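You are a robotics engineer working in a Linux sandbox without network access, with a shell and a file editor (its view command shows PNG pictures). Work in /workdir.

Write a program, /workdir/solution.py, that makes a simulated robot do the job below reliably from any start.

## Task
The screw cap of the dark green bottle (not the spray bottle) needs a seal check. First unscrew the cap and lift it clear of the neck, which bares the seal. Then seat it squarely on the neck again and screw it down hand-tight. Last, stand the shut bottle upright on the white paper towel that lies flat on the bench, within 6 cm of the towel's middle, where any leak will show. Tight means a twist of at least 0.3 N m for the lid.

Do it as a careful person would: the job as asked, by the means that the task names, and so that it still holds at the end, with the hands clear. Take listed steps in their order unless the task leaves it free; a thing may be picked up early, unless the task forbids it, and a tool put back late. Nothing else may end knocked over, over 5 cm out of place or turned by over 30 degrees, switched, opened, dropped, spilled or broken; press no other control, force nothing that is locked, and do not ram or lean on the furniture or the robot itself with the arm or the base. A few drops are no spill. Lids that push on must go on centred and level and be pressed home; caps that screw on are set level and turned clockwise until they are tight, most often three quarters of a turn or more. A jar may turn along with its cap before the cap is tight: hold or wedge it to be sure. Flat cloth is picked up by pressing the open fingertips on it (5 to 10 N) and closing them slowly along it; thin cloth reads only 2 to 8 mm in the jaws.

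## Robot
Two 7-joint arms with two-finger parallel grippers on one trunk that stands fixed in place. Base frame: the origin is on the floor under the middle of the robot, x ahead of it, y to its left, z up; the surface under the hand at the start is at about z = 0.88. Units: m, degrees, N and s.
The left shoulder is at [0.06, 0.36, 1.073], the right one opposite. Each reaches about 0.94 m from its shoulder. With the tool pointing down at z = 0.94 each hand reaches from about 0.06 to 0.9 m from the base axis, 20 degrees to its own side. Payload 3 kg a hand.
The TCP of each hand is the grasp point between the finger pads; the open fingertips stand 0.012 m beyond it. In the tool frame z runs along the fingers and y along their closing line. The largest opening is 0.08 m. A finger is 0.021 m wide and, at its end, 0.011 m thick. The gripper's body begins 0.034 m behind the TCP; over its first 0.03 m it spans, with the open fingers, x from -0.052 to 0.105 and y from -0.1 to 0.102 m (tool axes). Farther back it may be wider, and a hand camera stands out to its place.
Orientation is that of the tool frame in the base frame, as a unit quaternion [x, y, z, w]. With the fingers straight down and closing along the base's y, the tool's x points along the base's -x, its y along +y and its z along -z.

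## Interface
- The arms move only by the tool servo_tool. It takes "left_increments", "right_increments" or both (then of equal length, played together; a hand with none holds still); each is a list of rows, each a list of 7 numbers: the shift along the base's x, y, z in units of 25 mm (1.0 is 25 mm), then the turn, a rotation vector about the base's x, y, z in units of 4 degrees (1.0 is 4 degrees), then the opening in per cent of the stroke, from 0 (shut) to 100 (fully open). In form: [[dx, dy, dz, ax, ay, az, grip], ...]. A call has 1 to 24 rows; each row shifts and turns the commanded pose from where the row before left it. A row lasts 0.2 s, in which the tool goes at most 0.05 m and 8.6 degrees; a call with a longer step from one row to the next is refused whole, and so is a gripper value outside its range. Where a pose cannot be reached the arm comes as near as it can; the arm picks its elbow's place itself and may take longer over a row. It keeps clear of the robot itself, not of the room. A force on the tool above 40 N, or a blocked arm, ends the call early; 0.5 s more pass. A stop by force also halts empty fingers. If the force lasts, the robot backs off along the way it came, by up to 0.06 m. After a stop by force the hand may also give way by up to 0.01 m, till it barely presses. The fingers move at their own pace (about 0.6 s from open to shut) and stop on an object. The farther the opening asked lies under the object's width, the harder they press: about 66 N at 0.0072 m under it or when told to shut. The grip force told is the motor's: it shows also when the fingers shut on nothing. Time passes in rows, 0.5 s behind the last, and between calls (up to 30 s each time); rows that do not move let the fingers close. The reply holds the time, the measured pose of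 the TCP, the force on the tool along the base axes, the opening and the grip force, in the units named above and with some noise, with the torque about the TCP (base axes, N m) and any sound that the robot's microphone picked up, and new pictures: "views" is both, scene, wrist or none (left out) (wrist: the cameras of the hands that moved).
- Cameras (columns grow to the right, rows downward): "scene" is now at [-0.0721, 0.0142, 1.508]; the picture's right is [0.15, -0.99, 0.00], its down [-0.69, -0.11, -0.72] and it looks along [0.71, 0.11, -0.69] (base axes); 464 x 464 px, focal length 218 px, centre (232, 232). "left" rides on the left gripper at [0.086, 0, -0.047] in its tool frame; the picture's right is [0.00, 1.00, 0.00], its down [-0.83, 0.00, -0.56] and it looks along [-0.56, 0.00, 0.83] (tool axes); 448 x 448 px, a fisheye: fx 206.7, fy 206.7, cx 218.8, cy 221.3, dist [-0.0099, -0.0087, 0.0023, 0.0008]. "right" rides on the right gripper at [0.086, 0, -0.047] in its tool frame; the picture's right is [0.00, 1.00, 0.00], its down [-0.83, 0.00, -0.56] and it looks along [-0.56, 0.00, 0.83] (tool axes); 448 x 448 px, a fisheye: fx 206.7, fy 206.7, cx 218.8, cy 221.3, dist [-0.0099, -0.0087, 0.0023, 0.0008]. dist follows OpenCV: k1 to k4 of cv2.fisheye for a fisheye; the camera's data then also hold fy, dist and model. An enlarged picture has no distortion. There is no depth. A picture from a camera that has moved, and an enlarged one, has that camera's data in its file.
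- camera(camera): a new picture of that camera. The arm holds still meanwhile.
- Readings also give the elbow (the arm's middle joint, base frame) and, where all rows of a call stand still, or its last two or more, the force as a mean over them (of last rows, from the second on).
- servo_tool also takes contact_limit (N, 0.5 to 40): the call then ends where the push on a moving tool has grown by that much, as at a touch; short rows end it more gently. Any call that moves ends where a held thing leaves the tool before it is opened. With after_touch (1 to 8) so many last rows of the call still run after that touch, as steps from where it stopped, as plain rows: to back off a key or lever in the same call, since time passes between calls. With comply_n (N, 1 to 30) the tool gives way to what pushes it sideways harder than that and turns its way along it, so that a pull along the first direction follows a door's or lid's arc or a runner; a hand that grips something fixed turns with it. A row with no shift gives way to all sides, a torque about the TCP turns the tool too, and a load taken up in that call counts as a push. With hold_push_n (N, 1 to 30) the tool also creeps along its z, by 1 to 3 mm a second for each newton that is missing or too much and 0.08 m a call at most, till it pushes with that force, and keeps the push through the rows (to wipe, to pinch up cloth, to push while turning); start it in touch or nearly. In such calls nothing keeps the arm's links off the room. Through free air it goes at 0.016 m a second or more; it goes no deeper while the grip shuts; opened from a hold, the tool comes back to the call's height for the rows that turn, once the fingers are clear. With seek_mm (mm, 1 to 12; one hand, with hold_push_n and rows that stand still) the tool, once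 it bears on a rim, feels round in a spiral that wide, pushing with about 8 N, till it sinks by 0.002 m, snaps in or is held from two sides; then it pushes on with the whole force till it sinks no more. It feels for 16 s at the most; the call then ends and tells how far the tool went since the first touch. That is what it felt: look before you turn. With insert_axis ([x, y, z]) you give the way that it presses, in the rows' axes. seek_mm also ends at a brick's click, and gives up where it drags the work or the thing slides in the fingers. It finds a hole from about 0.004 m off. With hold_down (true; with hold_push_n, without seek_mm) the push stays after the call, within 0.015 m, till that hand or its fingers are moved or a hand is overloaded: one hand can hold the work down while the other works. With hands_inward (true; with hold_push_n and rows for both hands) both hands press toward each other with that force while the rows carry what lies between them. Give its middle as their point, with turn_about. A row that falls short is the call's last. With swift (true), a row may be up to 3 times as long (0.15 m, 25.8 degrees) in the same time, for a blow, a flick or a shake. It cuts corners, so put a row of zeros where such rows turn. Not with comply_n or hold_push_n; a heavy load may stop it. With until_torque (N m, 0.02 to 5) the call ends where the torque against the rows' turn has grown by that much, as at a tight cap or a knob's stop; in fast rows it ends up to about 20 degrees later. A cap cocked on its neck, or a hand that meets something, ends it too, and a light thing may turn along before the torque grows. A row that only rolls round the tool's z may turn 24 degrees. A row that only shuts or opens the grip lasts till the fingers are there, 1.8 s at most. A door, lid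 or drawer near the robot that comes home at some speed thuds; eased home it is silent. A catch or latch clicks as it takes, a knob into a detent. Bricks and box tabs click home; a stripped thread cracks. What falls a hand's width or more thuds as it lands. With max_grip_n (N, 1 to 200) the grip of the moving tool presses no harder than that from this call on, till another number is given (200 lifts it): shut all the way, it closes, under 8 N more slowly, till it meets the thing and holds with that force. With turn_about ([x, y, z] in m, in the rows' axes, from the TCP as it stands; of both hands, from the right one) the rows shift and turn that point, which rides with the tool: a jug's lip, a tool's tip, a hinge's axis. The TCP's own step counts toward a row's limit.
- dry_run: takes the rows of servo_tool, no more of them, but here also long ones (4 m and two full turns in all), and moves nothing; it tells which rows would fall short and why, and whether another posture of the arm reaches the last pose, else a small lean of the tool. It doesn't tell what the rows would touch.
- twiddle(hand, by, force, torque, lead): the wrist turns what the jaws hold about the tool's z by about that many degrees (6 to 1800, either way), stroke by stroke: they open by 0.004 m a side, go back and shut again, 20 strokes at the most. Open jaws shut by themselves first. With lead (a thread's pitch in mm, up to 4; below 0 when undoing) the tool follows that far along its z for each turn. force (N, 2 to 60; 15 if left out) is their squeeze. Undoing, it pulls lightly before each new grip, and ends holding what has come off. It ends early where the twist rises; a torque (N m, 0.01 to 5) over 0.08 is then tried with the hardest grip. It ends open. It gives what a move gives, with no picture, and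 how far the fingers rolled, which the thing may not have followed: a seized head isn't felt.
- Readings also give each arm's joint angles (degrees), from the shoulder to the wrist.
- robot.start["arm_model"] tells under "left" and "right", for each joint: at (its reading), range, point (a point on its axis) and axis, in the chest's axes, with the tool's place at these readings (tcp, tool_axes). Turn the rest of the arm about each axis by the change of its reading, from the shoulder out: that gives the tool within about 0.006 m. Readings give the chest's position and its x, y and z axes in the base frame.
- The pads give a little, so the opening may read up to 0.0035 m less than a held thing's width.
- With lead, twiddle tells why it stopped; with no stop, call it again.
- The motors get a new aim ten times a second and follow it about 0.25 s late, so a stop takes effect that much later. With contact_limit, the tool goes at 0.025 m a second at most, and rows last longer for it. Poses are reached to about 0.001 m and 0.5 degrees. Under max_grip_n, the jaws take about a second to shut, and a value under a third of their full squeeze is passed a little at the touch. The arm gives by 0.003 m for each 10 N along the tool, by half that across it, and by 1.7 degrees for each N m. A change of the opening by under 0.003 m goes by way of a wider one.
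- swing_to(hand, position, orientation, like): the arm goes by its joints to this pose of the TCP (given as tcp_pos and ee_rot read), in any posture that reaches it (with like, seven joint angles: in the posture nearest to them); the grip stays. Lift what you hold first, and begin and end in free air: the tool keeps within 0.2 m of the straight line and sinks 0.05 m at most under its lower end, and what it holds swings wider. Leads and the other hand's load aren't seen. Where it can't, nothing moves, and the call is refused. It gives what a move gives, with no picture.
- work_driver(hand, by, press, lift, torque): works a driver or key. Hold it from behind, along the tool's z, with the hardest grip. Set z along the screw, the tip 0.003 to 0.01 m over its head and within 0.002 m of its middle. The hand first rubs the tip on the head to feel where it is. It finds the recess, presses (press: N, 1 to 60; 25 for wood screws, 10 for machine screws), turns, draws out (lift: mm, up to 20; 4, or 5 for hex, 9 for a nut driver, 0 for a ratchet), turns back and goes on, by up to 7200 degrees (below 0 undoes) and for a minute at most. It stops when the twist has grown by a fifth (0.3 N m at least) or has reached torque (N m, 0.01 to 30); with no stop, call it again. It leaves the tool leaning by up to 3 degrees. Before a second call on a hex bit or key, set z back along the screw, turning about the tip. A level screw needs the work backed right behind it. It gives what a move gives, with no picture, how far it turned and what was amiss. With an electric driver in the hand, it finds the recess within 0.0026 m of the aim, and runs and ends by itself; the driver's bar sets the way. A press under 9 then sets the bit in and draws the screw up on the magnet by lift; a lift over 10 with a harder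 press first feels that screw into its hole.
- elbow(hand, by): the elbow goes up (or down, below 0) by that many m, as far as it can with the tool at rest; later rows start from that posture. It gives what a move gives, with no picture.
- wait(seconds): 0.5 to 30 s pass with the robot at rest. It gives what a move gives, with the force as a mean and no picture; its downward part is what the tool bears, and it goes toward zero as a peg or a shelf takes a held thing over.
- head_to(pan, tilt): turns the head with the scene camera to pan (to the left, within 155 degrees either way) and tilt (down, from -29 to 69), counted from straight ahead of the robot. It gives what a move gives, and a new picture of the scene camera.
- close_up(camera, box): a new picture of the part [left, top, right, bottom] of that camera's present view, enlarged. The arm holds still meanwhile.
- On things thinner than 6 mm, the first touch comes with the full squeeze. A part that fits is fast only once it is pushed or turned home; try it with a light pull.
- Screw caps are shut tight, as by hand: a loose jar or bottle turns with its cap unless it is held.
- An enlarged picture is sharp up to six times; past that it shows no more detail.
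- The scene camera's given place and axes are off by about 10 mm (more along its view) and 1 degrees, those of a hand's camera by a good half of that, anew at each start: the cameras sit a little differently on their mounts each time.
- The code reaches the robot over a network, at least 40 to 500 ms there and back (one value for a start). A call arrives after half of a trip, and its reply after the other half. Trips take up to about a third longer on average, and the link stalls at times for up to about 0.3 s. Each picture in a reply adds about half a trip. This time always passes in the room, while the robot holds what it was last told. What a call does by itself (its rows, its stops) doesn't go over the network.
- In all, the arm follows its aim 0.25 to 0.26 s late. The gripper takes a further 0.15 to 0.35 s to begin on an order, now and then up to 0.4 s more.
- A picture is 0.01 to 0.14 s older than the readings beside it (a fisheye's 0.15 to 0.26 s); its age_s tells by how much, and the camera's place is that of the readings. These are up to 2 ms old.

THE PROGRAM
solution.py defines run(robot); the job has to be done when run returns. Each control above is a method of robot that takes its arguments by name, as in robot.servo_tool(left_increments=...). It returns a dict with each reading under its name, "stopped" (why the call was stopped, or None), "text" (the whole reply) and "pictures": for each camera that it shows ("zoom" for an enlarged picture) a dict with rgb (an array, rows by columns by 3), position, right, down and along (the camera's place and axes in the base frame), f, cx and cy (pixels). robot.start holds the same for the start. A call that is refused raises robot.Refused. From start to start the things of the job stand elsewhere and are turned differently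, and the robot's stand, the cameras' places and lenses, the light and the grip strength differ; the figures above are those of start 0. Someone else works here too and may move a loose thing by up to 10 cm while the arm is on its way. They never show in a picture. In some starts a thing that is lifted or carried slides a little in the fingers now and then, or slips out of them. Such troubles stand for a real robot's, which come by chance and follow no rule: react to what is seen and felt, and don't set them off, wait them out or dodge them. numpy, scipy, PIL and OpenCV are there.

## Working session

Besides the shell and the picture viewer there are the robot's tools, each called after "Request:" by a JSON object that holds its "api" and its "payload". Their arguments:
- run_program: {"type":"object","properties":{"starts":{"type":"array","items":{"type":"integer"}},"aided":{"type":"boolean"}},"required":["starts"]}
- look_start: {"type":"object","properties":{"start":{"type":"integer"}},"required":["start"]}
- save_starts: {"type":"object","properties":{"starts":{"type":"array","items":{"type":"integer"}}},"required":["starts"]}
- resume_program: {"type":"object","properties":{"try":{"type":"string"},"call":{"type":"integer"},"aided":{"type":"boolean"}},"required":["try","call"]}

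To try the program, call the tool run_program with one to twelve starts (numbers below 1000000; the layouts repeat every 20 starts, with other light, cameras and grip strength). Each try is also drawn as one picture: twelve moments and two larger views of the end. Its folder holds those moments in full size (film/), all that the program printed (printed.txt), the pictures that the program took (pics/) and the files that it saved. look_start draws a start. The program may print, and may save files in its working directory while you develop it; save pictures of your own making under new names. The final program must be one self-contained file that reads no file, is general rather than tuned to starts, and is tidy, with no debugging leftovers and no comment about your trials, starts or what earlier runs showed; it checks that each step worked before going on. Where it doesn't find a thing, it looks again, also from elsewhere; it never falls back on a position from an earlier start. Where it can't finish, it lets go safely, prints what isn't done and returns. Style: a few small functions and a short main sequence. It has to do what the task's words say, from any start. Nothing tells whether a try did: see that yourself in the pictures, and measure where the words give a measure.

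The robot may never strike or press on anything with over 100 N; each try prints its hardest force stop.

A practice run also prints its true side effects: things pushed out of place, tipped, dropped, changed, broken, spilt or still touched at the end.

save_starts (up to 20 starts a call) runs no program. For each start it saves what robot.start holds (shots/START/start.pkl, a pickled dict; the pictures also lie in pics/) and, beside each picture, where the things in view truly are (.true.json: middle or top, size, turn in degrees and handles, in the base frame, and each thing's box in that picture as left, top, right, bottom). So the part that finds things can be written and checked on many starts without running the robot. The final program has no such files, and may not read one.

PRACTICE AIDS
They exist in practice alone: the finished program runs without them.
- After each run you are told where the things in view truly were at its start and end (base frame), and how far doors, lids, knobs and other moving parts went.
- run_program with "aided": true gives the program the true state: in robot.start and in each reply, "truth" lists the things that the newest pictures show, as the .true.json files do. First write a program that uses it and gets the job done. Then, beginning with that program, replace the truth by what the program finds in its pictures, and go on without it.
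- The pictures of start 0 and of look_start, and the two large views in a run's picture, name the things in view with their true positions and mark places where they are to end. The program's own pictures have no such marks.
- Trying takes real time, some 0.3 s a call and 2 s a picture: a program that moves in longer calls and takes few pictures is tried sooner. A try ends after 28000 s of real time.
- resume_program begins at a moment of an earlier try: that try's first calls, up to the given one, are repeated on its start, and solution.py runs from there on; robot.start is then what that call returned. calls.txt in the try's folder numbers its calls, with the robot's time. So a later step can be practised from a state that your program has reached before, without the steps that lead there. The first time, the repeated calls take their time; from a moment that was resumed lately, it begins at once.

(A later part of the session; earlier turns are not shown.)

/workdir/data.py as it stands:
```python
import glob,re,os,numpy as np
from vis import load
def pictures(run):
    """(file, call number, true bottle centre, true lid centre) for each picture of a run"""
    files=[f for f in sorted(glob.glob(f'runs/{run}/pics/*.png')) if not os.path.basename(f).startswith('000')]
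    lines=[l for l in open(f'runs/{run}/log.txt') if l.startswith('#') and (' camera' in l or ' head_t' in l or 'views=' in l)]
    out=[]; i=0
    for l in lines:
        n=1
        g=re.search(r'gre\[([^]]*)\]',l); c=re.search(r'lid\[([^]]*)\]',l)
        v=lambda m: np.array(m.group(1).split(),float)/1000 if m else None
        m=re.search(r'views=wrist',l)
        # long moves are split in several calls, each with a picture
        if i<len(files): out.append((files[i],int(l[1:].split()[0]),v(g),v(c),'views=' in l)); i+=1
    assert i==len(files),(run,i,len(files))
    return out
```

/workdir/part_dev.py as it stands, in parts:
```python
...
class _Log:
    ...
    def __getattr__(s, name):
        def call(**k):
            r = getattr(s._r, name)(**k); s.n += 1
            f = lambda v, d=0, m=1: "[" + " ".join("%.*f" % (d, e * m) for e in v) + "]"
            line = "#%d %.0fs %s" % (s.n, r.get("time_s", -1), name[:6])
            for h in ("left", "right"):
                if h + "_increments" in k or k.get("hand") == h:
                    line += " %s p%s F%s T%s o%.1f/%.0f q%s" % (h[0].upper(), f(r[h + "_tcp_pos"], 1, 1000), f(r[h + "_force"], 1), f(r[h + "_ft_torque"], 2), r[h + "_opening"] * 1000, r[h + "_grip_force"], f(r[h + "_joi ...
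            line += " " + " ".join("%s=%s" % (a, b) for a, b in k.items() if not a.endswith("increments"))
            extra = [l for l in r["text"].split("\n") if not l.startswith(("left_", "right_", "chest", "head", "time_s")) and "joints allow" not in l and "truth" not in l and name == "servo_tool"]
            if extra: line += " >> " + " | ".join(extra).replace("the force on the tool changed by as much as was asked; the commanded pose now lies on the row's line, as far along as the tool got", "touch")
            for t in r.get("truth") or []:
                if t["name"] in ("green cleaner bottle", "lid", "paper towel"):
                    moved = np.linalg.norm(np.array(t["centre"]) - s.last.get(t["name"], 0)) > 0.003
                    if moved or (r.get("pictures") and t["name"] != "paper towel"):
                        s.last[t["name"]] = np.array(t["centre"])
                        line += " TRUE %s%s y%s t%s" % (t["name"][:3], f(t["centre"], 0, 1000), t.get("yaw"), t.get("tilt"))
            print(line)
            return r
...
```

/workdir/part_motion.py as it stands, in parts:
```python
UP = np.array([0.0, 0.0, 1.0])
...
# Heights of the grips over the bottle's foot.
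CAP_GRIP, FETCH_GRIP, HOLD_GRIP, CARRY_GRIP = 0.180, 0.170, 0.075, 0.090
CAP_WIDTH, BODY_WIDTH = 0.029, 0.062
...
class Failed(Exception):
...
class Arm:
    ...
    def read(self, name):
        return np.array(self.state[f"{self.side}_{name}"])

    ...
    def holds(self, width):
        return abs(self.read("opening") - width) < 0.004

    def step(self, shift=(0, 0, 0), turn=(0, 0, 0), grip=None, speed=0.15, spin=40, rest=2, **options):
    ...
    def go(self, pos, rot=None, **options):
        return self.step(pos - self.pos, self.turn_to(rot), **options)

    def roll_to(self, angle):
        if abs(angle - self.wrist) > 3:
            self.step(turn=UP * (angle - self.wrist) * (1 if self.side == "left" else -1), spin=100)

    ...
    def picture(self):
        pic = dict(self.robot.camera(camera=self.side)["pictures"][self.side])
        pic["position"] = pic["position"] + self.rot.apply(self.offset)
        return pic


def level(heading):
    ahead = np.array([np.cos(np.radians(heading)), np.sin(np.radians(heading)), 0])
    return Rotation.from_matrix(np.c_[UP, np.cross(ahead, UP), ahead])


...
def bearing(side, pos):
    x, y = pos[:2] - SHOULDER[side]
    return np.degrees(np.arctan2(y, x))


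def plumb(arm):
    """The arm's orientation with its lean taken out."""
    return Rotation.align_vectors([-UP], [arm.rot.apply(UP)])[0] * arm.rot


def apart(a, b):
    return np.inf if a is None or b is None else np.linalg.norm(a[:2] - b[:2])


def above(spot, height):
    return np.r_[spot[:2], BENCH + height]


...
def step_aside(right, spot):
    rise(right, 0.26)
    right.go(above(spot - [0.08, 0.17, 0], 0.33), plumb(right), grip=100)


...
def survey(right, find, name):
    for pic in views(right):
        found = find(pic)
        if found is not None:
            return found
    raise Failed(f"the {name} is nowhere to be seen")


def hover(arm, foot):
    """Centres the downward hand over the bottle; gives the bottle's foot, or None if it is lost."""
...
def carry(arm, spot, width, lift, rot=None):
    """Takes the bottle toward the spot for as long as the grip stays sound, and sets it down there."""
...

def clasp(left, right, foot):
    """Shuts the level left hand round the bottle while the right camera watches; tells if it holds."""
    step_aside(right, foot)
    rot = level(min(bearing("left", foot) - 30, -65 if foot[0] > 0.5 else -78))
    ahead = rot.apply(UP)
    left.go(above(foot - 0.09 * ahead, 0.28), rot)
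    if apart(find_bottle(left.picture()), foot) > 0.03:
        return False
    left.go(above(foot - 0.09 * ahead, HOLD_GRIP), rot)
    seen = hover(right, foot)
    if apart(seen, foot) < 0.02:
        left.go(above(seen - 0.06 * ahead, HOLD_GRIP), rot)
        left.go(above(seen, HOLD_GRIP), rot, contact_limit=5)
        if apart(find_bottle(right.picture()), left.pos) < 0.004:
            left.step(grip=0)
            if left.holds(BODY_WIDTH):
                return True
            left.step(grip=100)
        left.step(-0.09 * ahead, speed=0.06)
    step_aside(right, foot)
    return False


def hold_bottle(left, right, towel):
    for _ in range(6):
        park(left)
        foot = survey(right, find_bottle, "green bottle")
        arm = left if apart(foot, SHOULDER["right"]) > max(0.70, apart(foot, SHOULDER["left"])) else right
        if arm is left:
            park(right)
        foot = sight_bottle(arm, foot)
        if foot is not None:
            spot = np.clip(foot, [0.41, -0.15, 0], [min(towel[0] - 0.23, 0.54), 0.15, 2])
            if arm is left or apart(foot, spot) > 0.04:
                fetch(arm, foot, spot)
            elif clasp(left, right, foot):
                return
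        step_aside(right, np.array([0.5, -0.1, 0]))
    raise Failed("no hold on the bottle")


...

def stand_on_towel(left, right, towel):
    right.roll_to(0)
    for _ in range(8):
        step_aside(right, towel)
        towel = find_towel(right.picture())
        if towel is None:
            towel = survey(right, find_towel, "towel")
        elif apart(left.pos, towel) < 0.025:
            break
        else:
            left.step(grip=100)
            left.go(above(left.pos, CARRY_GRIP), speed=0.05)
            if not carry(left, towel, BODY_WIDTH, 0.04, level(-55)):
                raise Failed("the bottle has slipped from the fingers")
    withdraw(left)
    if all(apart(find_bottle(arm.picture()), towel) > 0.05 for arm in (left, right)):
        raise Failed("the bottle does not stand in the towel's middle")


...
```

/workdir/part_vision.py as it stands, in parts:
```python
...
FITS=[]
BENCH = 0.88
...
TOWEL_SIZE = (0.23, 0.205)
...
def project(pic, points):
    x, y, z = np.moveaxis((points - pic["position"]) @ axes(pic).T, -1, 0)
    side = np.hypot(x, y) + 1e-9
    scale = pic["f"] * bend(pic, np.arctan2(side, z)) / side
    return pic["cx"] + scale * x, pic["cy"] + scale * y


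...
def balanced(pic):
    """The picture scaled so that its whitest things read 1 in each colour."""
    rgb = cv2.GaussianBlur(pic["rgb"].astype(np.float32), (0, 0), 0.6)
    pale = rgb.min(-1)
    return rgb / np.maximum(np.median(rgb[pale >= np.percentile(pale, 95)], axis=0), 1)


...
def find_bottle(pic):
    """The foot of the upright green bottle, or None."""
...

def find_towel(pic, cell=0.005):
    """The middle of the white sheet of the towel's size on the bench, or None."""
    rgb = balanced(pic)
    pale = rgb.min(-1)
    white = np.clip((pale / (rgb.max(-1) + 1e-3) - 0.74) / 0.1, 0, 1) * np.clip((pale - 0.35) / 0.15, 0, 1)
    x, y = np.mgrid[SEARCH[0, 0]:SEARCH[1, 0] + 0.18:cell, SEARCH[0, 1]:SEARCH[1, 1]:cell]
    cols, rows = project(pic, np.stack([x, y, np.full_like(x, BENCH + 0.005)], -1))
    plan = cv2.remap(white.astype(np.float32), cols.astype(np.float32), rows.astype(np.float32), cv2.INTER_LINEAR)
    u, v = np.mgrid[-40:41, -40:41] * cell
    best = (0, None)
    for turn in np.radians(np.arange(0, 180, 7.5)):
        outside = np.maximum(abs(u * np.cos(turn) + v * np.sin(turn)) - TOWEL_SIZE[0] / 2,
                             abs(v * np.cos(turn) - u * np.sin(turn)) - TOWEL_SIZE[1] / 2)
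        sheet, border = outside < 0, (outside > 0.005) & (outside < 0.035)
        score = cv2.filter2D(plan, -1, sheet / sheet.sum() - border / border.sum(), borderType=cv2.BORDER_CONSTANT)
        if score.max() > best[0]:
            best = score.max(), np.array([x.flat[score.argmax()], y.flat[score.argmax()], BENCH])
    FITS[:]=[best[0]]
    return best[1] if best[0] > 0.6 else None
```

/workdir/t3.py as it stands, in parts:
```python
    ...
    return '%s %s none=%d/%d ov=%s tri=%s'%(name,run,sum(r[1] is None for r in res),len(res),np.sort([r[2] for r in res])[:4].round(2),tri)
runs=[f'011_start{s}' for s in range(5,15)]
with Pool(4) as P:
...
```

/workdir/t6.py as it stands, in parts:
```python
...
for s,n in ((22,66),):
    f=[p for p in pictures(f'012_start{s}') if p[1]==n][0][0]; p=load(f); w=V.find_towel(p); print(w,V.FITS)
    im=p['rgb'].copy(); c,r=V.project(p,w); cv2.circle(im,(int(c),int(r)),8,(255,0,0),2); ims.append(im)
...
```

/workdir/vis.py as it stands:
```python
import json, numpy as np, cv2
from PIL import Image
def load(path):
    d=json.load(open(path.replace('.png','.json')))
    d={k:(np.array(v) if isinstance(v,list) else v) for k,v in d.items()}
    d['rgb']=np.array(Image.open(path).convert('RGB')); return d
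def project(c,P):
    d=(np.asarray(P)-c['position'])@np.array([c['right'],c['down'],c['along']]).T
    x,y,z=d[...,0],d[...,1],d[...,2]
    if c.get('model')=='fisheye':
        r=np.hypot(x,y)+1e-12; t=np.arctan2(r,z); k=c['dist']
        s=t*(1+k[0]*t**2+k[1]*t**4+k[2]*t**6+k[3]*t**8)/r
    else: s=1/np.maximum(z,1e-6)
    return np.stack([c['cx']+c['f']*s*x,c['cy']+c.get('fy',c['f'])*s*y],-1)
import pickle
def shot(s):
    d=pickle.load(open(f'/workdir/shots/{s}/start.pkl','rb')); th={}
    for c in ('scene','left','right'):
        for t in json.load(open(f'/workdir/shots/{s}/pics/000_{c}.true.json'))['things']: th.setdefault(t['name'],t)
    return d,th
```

View /workdir/m.png

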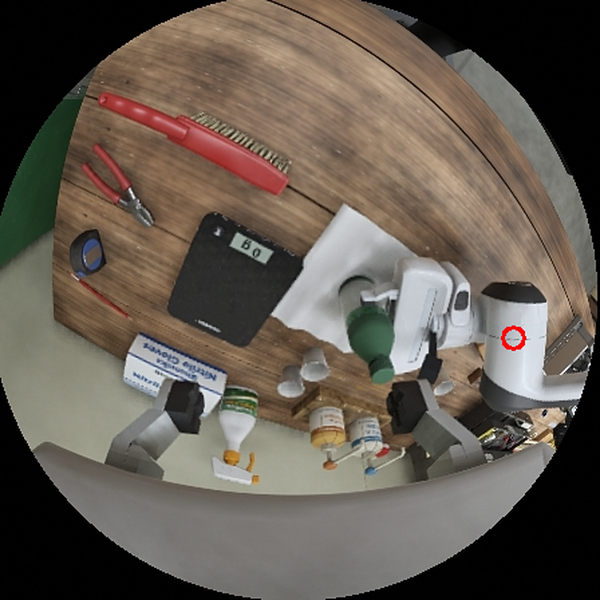

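```bash
cd /workdir && python - <<'E'
s=open('part_vision.py').read()
i=s.index('def find_towel')
s=s[:i]+'''def find_towel(pic, near=(0.65, 0.0), reach=0.35, cell=0.005):
    """The middle of the white sheet of the towel's size that lies within reach of a place, or None."""
    rgb = balanced(pic)
    pale = rgb.min(-1)
    white = np.clip((pale / (rgb.max(-1) + 1e-3) - 0.74) / 0.1, 0, 1) * np.clip((pale - 0.35) / 0.15, 0, 1)
    x, y = np.mgrid[-reach - 0.2:reach + 0.2:cell, -reach - 0.2:reach + 0.2:cell]
    places = np.stack([x + near[0], y + near[1], np.full_like(x, BENCH)], -1)
    cols, rows = np.float32(project(pic, places + [0, 0, 0.005]))
    plan = cv2.remap(np.float32(white), cols, rows, cv2.INTER_LINEAR)
    u, v = np.mgrid[-40:41, -40:41] * cell
    score = np.zeros_like(plan)
    for turn in np.radians(np.arange(0, 180, 7.5)):
        outside = np.maximum(abs(u * np.cos(turn) + v * np.sin(turn)) - TOWEL_SIZE[0] / 2,
                             abs(v * np.cos(turn) - u * np.sin(turn)) - TOWEL_SIZE[1] / 2)
        sheet, border = outside < 0, (outside > 0.005) & (outside < 0.035)
        score = np.maximum(score, cv2.filter2D(plan, -1, sheet / sheet.sum() - border / border.sum()))
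    score[np.hypot(x, y) > reach] = 0
    FITS[:]=[score.max(), score, places]
    return places.reshape(-1, 3)[score.argmax()] if score.max() > 0.6 else None
'''
open('part_vision.py','w').write(s)
E
cat > t5.py <<'E'
from data import *; import part_vision as V
from vis import shot
def rep(p,t,**k):
    w=V.find_towel(p,**k); sc,S,P=V.FITS
    rival=S[np.linalg.norm(P[...,:2]-t[:2],axis=-1)>0.15].max(initial=0)
    return '%s %.2f/%.2f'%(None if w is None else ' '.join('%3.0f'%e for e in (w-t)[:2]*1000),sc,rival)
for s in range(5,25):
    if s in(13,14): run=f'012_start{s}'
    else: run=f'011_start{s}' if s<13 else f'012_start{s}'
    d,th=shot(s); t=np.array(th['paper towel']['centre'])
    ps=pictures(run); line='%2d scene '%s+rep(load(ps[0][0]),t)+' start '+rep(d['pictures']['scene'],t)
    late=[p for p in ps if 'right' in p[0] and not p[4] and abs(load(p[0])['position'][2]-1.257)<0.01][:2]
    for f,*_ in late: line+=' | '+rep(load(f),t,near=t,reach=0.2)
    print(line)
E
OMP_NUM_THREADS=1 python t5.py
```

```text
 5 scene -12 -29 0.94/0.23 start -12 -29 0.95/0.22 |  10   0 0.98/0.25 |  10   0 0.78/0.39
 6 scene   8  -4 0.89/0.25 start   8  -4 0.88/0.25 |   0   5 0.98/0.23 |   0   5 0.80/0.40
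 7 scene  13  -4 0.95/0.27 start  13  -4 0.95/0.24 |  -5   0 0.88/0.22 |  -5  -5 0.76/0.41
 8 scene   3 -24 0.93/0.23 start  -2 -24 0.95/0.20 |   0 -10 0.96/0.24 |   0  -5 0.75/0.40
 9 scene  13  21 0.91/0.29 start  13  21 0.93/0.29 |   0   0 0.86/0.30 |   0   0 0.73/0.37
10 scene -12 -29 0.97/0.21 start -17 -24 0.97/0.21 |   5   0 0.99/0.23 |   5   0 0.78/0.41
11 scene  88  16 0.69/0.44 start  78  21 0.71/0.42
12 scene  13   1 0.88/0.29 start  18   1 0.89/0.30 |   5   0 0.84/0.36 |   0   0 0.75/0.39
13 scene  -7  16 0.96/0.17 start  -7  16 0.96/0.17 |   0 -10 0.98/0.20 | None 0.58/0.53
14 scene  13  11 0.91/0.23 start  13  11 0.91/0.22 |   5  -5 0.99/0.21 |   5 -10 0.63/0.52
15 scene   8  21 0.88/0.26 start   3  26 0.89/0.24 |  -5 -10 0.97/0.28 | -10 -15 0.63/0.52
16 scene -47  -9 0.94/0.28 start -47 -14 0.94/0.30 |  -5  -5 0.96/0.22 |  -5  -5 0.64/0.55
17 scene  -7  11 0.95/0.17 start  -7  11 0.96/0.18 |  10 -10 0.99/0.24 |   5 -15 0.62/0.52
18 scene   3  -4 0.94/0.21 start   3   1 0.95/0.19 |   0 -10 0.96/0.24 |  -5 -15 0.63/0.50
19 scene  23  11 0.85/0.29 start  18   6 0.86/0.27 |  -5  -5 0.98/0.23 |  -5 -25 0.63/0.51
20 scene   8  16 0.85/0.25 start   8  16 0.85/0.23 |   0   5 0.99/0.22 |   0  -5 0.65/0.53
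21 scene  48  -4 0.76/0.40 start  43  -4 0.78/0.38 |   5   5 0.81/0.37 |  10  -5 0.68/0.50
22 scene  13   1 0.90/0.28 start  18   6 0.90/0.28 |   5   0 0.97/0.23 |   0  -5 0.62/0.50
23 scene  18   6 0.89/0.28 start  18   6 0.90/0.28 |   0   0 0.99/0.22 |  -5  -5 0.65/0.49
24 scene  -2  -4 0.97/0.18 start  -2  -4 0.96/0.17 |   5 -10 0.97/0.23 |   0 -15 0.66/0.58
```

```bash
cd /workdir && cat > slips.py <<'E'
import re,sys,glob,numpy as np
for d in sorted(glob.glob(f'runs/{sys.argv[1]}_start*'),key=lambda d:int(d.split('start')[1])):
    ev=[]; pos={}; last=None; ref={}; turned=[]; end=''
    for l in open(d+'/log.txt'):
        if l.startswith('turned'): turned.append(l.split()[1])
        if l.startswith('Not done'): end=l.strip()
        if not l.startswith('#'): continue
        n=l.split()[0]
        for m in re.finditer(r'TRUE (\w+)\[([^]]*)\] y(\S+) t(\S+)',l):
            new=np.array(m.group(2).split(),float); k=m.group(1)
            h=re.search(r' ([LR]) p\[([^]]*)\].* o([\d.]+)/(\d+)',l)
            if k in pos and np.linalg.norm((new-pos[k])[:2])>12 and (k=='pap' or k=='gre' and not (h and int(h.group(4))>20)): ev.append(f'{n} MOVED {k} {pos[k]}->{new}')
            if k=='gre' and m.group(4)!='None' and float(m.group(4))>10 and 'tip' not in ref: ev.append(f'{n} TILT {m.group(4)}'); ref['tip']=1
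            pos[k]=new
        h=re.search(r' ([LR]) p\[([^]]*)\].* o([\d.]+)/(\d+)',l)
        if h:
            side=h.group(1); p=np.array(h.group(2).split(),float)
            if int(h.group(4))>20:
                k='lid' if float(h.group(3))<45 else 'gre'
                rel=pos.get(k,p)-p
                if side not in ref: ref[side]=rel
                elif abs(rel[2]-ref[side][2])>5: ev.append(f'{n} SLID {side} {k} {(rel-ref[side]).round()} o{h.group(3)}'); ref[side]=rel
            else: ref.pop(side,None)
        if 'leant' in l and 'lean' not in ref: ev.append(n+' LEANT'); ref['lean']=1
    print(d[5:],'turned',*turned,'; '.join(ev)[:300],end)
E
python slips.py 012
```

```text
012_start13 turned 267.6 #19 SLID R lid [ -1.   1. -13.] o28.2; #102 LEANT; #105 MOVED gre [ 703.  429. 1014.]->[790. 284. 912.]; #105 TILT 90 Not done: the bottle has slipped from the fingers
012_start14 turned 269.0 #101 LEANT; #103 MOVED gre [ 676.  479. 1012.]->[710. 303. 912.]; #103 TILT 90 Not done: the bottle has slipped from the fingers
012_start15 turned 268.3  
012_start16 turned 253.6  
012_start17 turned 266.5 #78 LEANT; #80 MOVED gre [ 654.  481. 1014.]->[764. 317. 912.]; #80 TILT 90; #81 MOVED gre [764. 317. 912.]->[745. 279. 911.] Not done: the bottle has slipped from the fingers
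012_start18 turned 257.4 #78 LEANT; #80 MOVED gre [ 613.  481. 1012.]->[653. 365. 912.]; #80 TILT 90 Not done: the bottle has slipped from the fingers
012_start19 turned 269.3 #58 SLID L gre [ 0. -1. -6.] o62.1; #80 LEANT; #82 MOVED gre [ 677.  431. 1007.]->[626. 277. 912.]; #82 TILT 90; #83 MOVED gre [626. 277. 912.]->[425. -10. 911.] Not done: the bottle has slipped from the fingers
012_start20 turned 266.7 #77 LEANT 
012_start21 turned 265.8 #58 SLID L gre [ -1.   0. -16.] o61.2 
012_start22 turned 267.2 #78 LEANT; #80 MOVED gre [ 685.  484. 1013.]->[707. 312. 912.]; #80 TILT 90 Not done: the bottle has slipped from the fingers
012_start23 turned 266.2 #78 LEANT; #80 MOVED gre [670. 469. 985.]->[703. 374. 912.]; #80 TILT 90 Not done: the bottle has slipped from the fingers
012_start24 turned 264.5  
```

```bash
cd /workdir && ./lg 012_start13 16 26 150; echo; ./lg 012_start19 54 64 130; echo; ./lg 012_start21 55 63 130; echo; ./lg 012_start23 72 80 130
```

```text
#16 30s R p[614.3 -278.0 1090.2] F[0.5 -0.4 0.0] T[-0.01 0.02 -0.02] o80.3/0 w106 
#17 33s R p[613.1 -277.2 1050.3] F[0.6 0.1 0.1] T[-0.02 -0.01 -0.01] o80.3/0 w106 cl=6
#18 35s R p[613.0 -277.4 1052.0] F[-1.1 0.6 4.3] T[0.01 0.05 0.02] o28.6/57 w106 
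#19 37s R p[613.7 -278.5 1064.9] F[1.3 0.9 -0.6] T[0.01 0.01 0.00] o28.2/56 w106 
#20 38s R p[588.5 -235.5 1064.9] F[0.0 0.0 -0.2] T[0.02 0.02 -0.02] o28.2/57 w111  gre[589 -237 972] y4.0 t1 lid[588 -237 1059] y4.0 t1
#21 39s R p[563.2 -193.9 1066.2] F[0.1 0.5 0.2] T[0.00 -0.02 0.02] o28.2/56 w115  gre[564 -196 973] y4.0 t1 lid[563 -196 1060] y4.0 t1
#22 41s R p[539.4 -150.2 1066.3] F[0.0 0.9 -0.4] T[-0.02 -0.01 0.00] o28.2/56 w119  gre[541 -152 973] y4.0 t1 lid[539 -152 1060] y4.0 t1
#23 42s R p[539.9 -151.0 1064.9] F[0.4 0.0 0.8] T[0.00 -0.05 0.00] o28.2/57 w119 cl=4 >> stopped in row 1: touch
#24 43s R p[539.9 -151.0 1064.9] F[-0.3 0.1 -0.2] T[0.01 -0.02 -0.03] o45.2/0 w119  lid[542 -153 1058] y4.0 t0
   carry True
#25 46s R p[539.6 -149.6 1132.7] F[-0.4 0.2 0.6] T[0.00 -0.01 0.01] o45.2/0 w118 
#26 47s R p[539.2 -148.8 1160.8] F[0.1 -0.4 1.2] T[0.04 0.01 0.02] o45.2/0 w118 

#54 cam right gre[485 -15 972] y-82.0 t0 lid[485 -15 1059] y-44.0 t0
   find_towel [ 0.8   -0.015  0.88 ]
#55 114s L p[485.1 -16.1 955.2] F[-0.1 -0.2 -0.2] T[0.02 -0.01 0.04] o79.7/0 w19 
#56 115s L p[485.1 -16.0 969.9] F[0.3 -0.4 0.3] T[-0.01 -0.02 0.01] o79.7/0 w20 
#57 118s L p[485.1 -16.0 969.9] F[0.2 0.1 0.7] T[-0.03 0.02 0.00] o62.2/59 w20 
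#58 119s L p[484.9 -16.1 1010.0] F[-0.9 -0.9 -0.6] T[0.00 0.02 -0.03] o62.1/58 w25  gre[485 -16 1006] y-83.0 t1 lid[486 -15 1093] 
#59 121s L p[537.4 -15.9 1010.1] F[-0.4 -0.4 -0.3] T[-0.02 0.00 -0.01] o62.1/59 w26  gre[537 -15 1006] y-78.0 t1 lid[538 -15 1094]
#60 122s L p[590.1 -15.7 1010.3] F[-0.5 0.4 -0.7] T[0.01 0.02 0.02] o62.1/58 w27  gre[590 -15 1007] y-75.0 t1 lid[591 -15 1094] y-
#61 124s L p[642.9 -16.1 1009.5] F[-0.6 0.0 -1.0] T[-0.07 -0.04 -0.01] o62.1/58 w28  gre[643 -16 1006] y-71.0 t1 lid[643 -15 1093]
#62 125s L p[694.6 -16.2 1009.0] F[-0.1 0.2 -0.3] T[-0.02 0.00 -0.04] o62.1/58 w29  gre[694 -16 1005] y-67.0 t0 lid[695 -15 1092] 
#63 126s L p[747.3 -16.8 1010.0] F[-0.9 -0.8 -0.2] T[0.03 0.01 0.00] o62.1/58 w31  gre[747 -16 1006] y-63.0 t0 lid[747 -16 1094] y
#64 128s L p[799.4 -16.5 1010.1] F[0.8 0.0 0.6] T[0.05 0.00 -0.02] o62.1/58 w34  gre[799 -16 1006] y-60.0 t0 lid[799 -16 1093] y-2

#55 130s L p[541.9 -83.4 954.3] F[-0.5 -0.4 0.2] T[-0.01 0.00 0.00] o79.4/0 w18 
#56 132s L p[541.1 -83.2 970.0] F[0.4 0.2 0.9] T[-0.01 0.00 -0.01] o79.4/0 w19 
#57 133s L p[541.0 -83.0 969.8] F[0.3 -0.2 -0.1] T[-0.01 0.01 -0.04] o62.0/64 w19 
#58 135s L p[541.2 -82.4 1010.1] F[-0.5 0.4 -1.2] T[-0.05 0.01 -0.02] o61.2/64 w23  gre[542 -84 996] y-175.0 t1 lid[543 -84 1084] 
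#59 136s L p[595.8 -58.0 1008.8] F[-0.4 -0.2 0.1] T[0.02 -0.01 -0.02] o61.2/64 w23  gre[597 -60 995] y-169.0 t0 lid[597 -60 1082] 
#60 138s L p[651.9 -34.9 1010.2] F[0.2 -0.7 -0.1] T[0.00 0.01 -0.01] o61.2/64 w23  gre[653 -37 997] y-163.0 t0 lid[653 -37 1084] y
#61 139s L p[706.8 -11.3 1009.7] F[0.0 0.3 -0.9] T[0.02 0.00 0.04] o61.2/64 w23  gre[708 -13 996] y-157.0 t0 lid[708 -13 1083] y-1
#62 141s L p[706.1 -11.3 985.6] F[0.0 -0.9 0.0] T[0.02 -0.02 0.03] o61.2/63 w21 cl=4 >> stopped in row 2: touch gre[707 -13 972] y
#63 143s L p[706.1 -11.3 985.6] F[0.2 -0.2 0.5] T[0.03 -0.01 0.00] o79.9/0 w21 
   carry True

#72 156s L p[769.8 153.1 1010.4] F[0.4 0.0 -0.4] T[0.02 0.01 -0.04] o62.9/54 w36  gre[769 153 1014] y-25.0 t2 lid[767 151 1101] y1
#73 158s L p[753.1 210.2 1009.5] F[0.8 -0.4 -0.3] T[-0.02 0.01 0.01] o62.9/53 w36  gre[753 210 1013] y-25.0 t2 lid[750 208 1100] y
#74 159s L p[734.7 267.4 1010.9] F[0.2 -0.4 0.4] T[0.01 0.02 0.04] o62.9/53 w37  gre[734 268 1014] y-25.0 t2 lid[732 266 1101] y16
#75 161s L p[720.0 324.1 1010.6] F[-0.4 -0.3 0.5] T[-0.04 0.02 -0.03] o62.9/54 w38  gre[720 324 1014] y-25.0 t2 lid[717 322 1101] 
#76 162s L p[703.0 382.7 1010.4] F[-0.4 0.0 0.5] T[0.05 -0.01 0.01] o62.9/53 w38  gre[703 383 1013] y-25.0 t2 lid[700 381 1100] y1
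#77 164s L p[685.1 438.8 1009.5] F[-0.9 -0.8 1.6] T[0.02 0.09 0.02] o62.9/53 w39  gre[685 439 1012] y-25.0 t3 lid[681 437 1099] y1
#78 167s L p[669.3 473.9 1018.8] F[-0.2 -0.2 -1.4] T[0.03 0.03 0.00] o62.9/54 w40  >> the left wrist leant on something, up to 40 
#79 170s L p[670.4 469.3 982.2] F[0.0 0.4 0.8] T[-0.03 0.02 0.01] o62.9/53 w36 cl=4 >> the left wrist leant on something, up to 33
#80 172s L p[670.3 469.1 982.2] F[-0.3 0.0 -0.2] T[0.00 0.02 0.01] o79.6/0 w36  >> the left wrist leant on something, up to 9 N | 
   carry True
```

```bash
cd /workdir && grep -h -A1 "cl=6\|contact_limit=6" runs/012_start{14,15,24}/log.txt | grep -A1 "105[01]\.[0-9]\]" | cut -c1-90 | head -8; python - <<'E'
s=open('part_motion.py').read()
s=s.replace("0.180, 0.170, 0.075","0.180, 0.174, 0.075")
s=s.replace('''    right.go(above(spot - [0.08, 0.17, 0], 0.33), plumb(right), grip=100)''','''    right.go(above(np.minimum(spot[:2] - [0.08, 0.17], [0.70, 0]), 0.33), plumb(right), grip=100)''')
a=s.index('def clasp'); b=s.index('def hold_bottle')
s=s[:a]+'''def behind(foot, rot, gap, height):
    return above(foot - gap * rot.apply(UP), height)


def peer(left, foot, rot):
    """The bottle's foot as the level left hand's camera sees it from behind and above."""
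    left.go(behind(foot, rot, 0.09, 0.28), rot)
    return find_bottle(left.picture())


def reach_round(left, foot, rot, height):
    left.go(behind(foot, rot, 0.06, height), rot)
    left.go(above(foot, height), rot, contact_limit=5)


def clasp(left, right, foot):
    """Shuts the level left hand round the bottle while the right camera watches; tells if it holds."""
    step_aside(right, foot)
    rot = level(min(bearing("left", foot) - 30, -65 if foot[0] > 0.5 else -78))
    glimpse = peer(left, foot, rot)
    if apart(glimpse, foot) > 0.03:
        return False
    left.go(behind(foot, rot, 0.09, HOLD_GRIP), rot)
    seen = hover(right, foot)
    if apart(seen, foot) < 0.006:
        reach_round(left, seen, rot, HOLD_GRIP)
        if apart(find_bottle(right.picture()), left.pos) < 0.004:
            left.step(grip=0)
            if left.holds(BODY_WIDTH):
                left.offset += rot.inv().apply((seen - glimpse) * [1, 1, 0])
                return True
            left.step(grip=100)
        left.go(behind(foot, rot, 0.09, HOLD_GRIP), speed=0.06)
    step_aside(right, foot)
    return False


'''+s[b:]
a=s.index('def stand_on_towel'); b=s.index('def run')
s=s[:a]+'''def sight_towel(right, towel):
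    for _ in range(3):
        step_aside(right, towel)
        seen = find_towel(right.picture(), towel, 0.2)
        if seen is not None:
            return seen
        towel = survey(right, find_towel, "towel")
    raise Failed("the towel is not seen from close by")


def stand_on_towel(left, right, towel):
    right.roll_to(0)
    towel = sight_towel(right, towel)
    left.step(grip=100)
    left.go(above(left.pos, CARRY_GRIP), speed=0.05)
    for _ in range(5):
        carry(left, towel, BODY_WIDTH, 0.04, level(-55))
        foot, rot = left.pos, left.rot
        left.step(-0.05 * rot.apply(UP), speed=0.06)
        foot = peer(left, foot, rot)
        if foot is None:
            foot = survey(right, find_bottle, "upright bottle")
        towel = sight_towel(right, towel)
        if apart(foot, towel) < 0.04:
            return
        for _ in range(2):
            foot = peer(left, foot, rot)
            if foot is None:
                raise Failed("the bottle is lost")
        reach_round(left, foot, rot, CARRY_GRIP)
    raise Failed("the bottle does not stay in the fingers")


'''+s[b:]
open('part_motion.py','w').write(s)
E
cat part_vision.py part_motion.py part_dev.py > solution.py && python -c "import solution"
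```

```text
#17 38s servo_ R p[581.2 -24.7 1051.3] F[0.5 -0.3 1.4] T[0.06 0.02 -0.03] o80.1/0 q[24 14 
#18 40s servo_ R p[581.3 -24.5 1051.5] F[-0.3 1.1 0.8] T[-0.01 -0.03 -0.03] o28.7/56 q[24 
--
```

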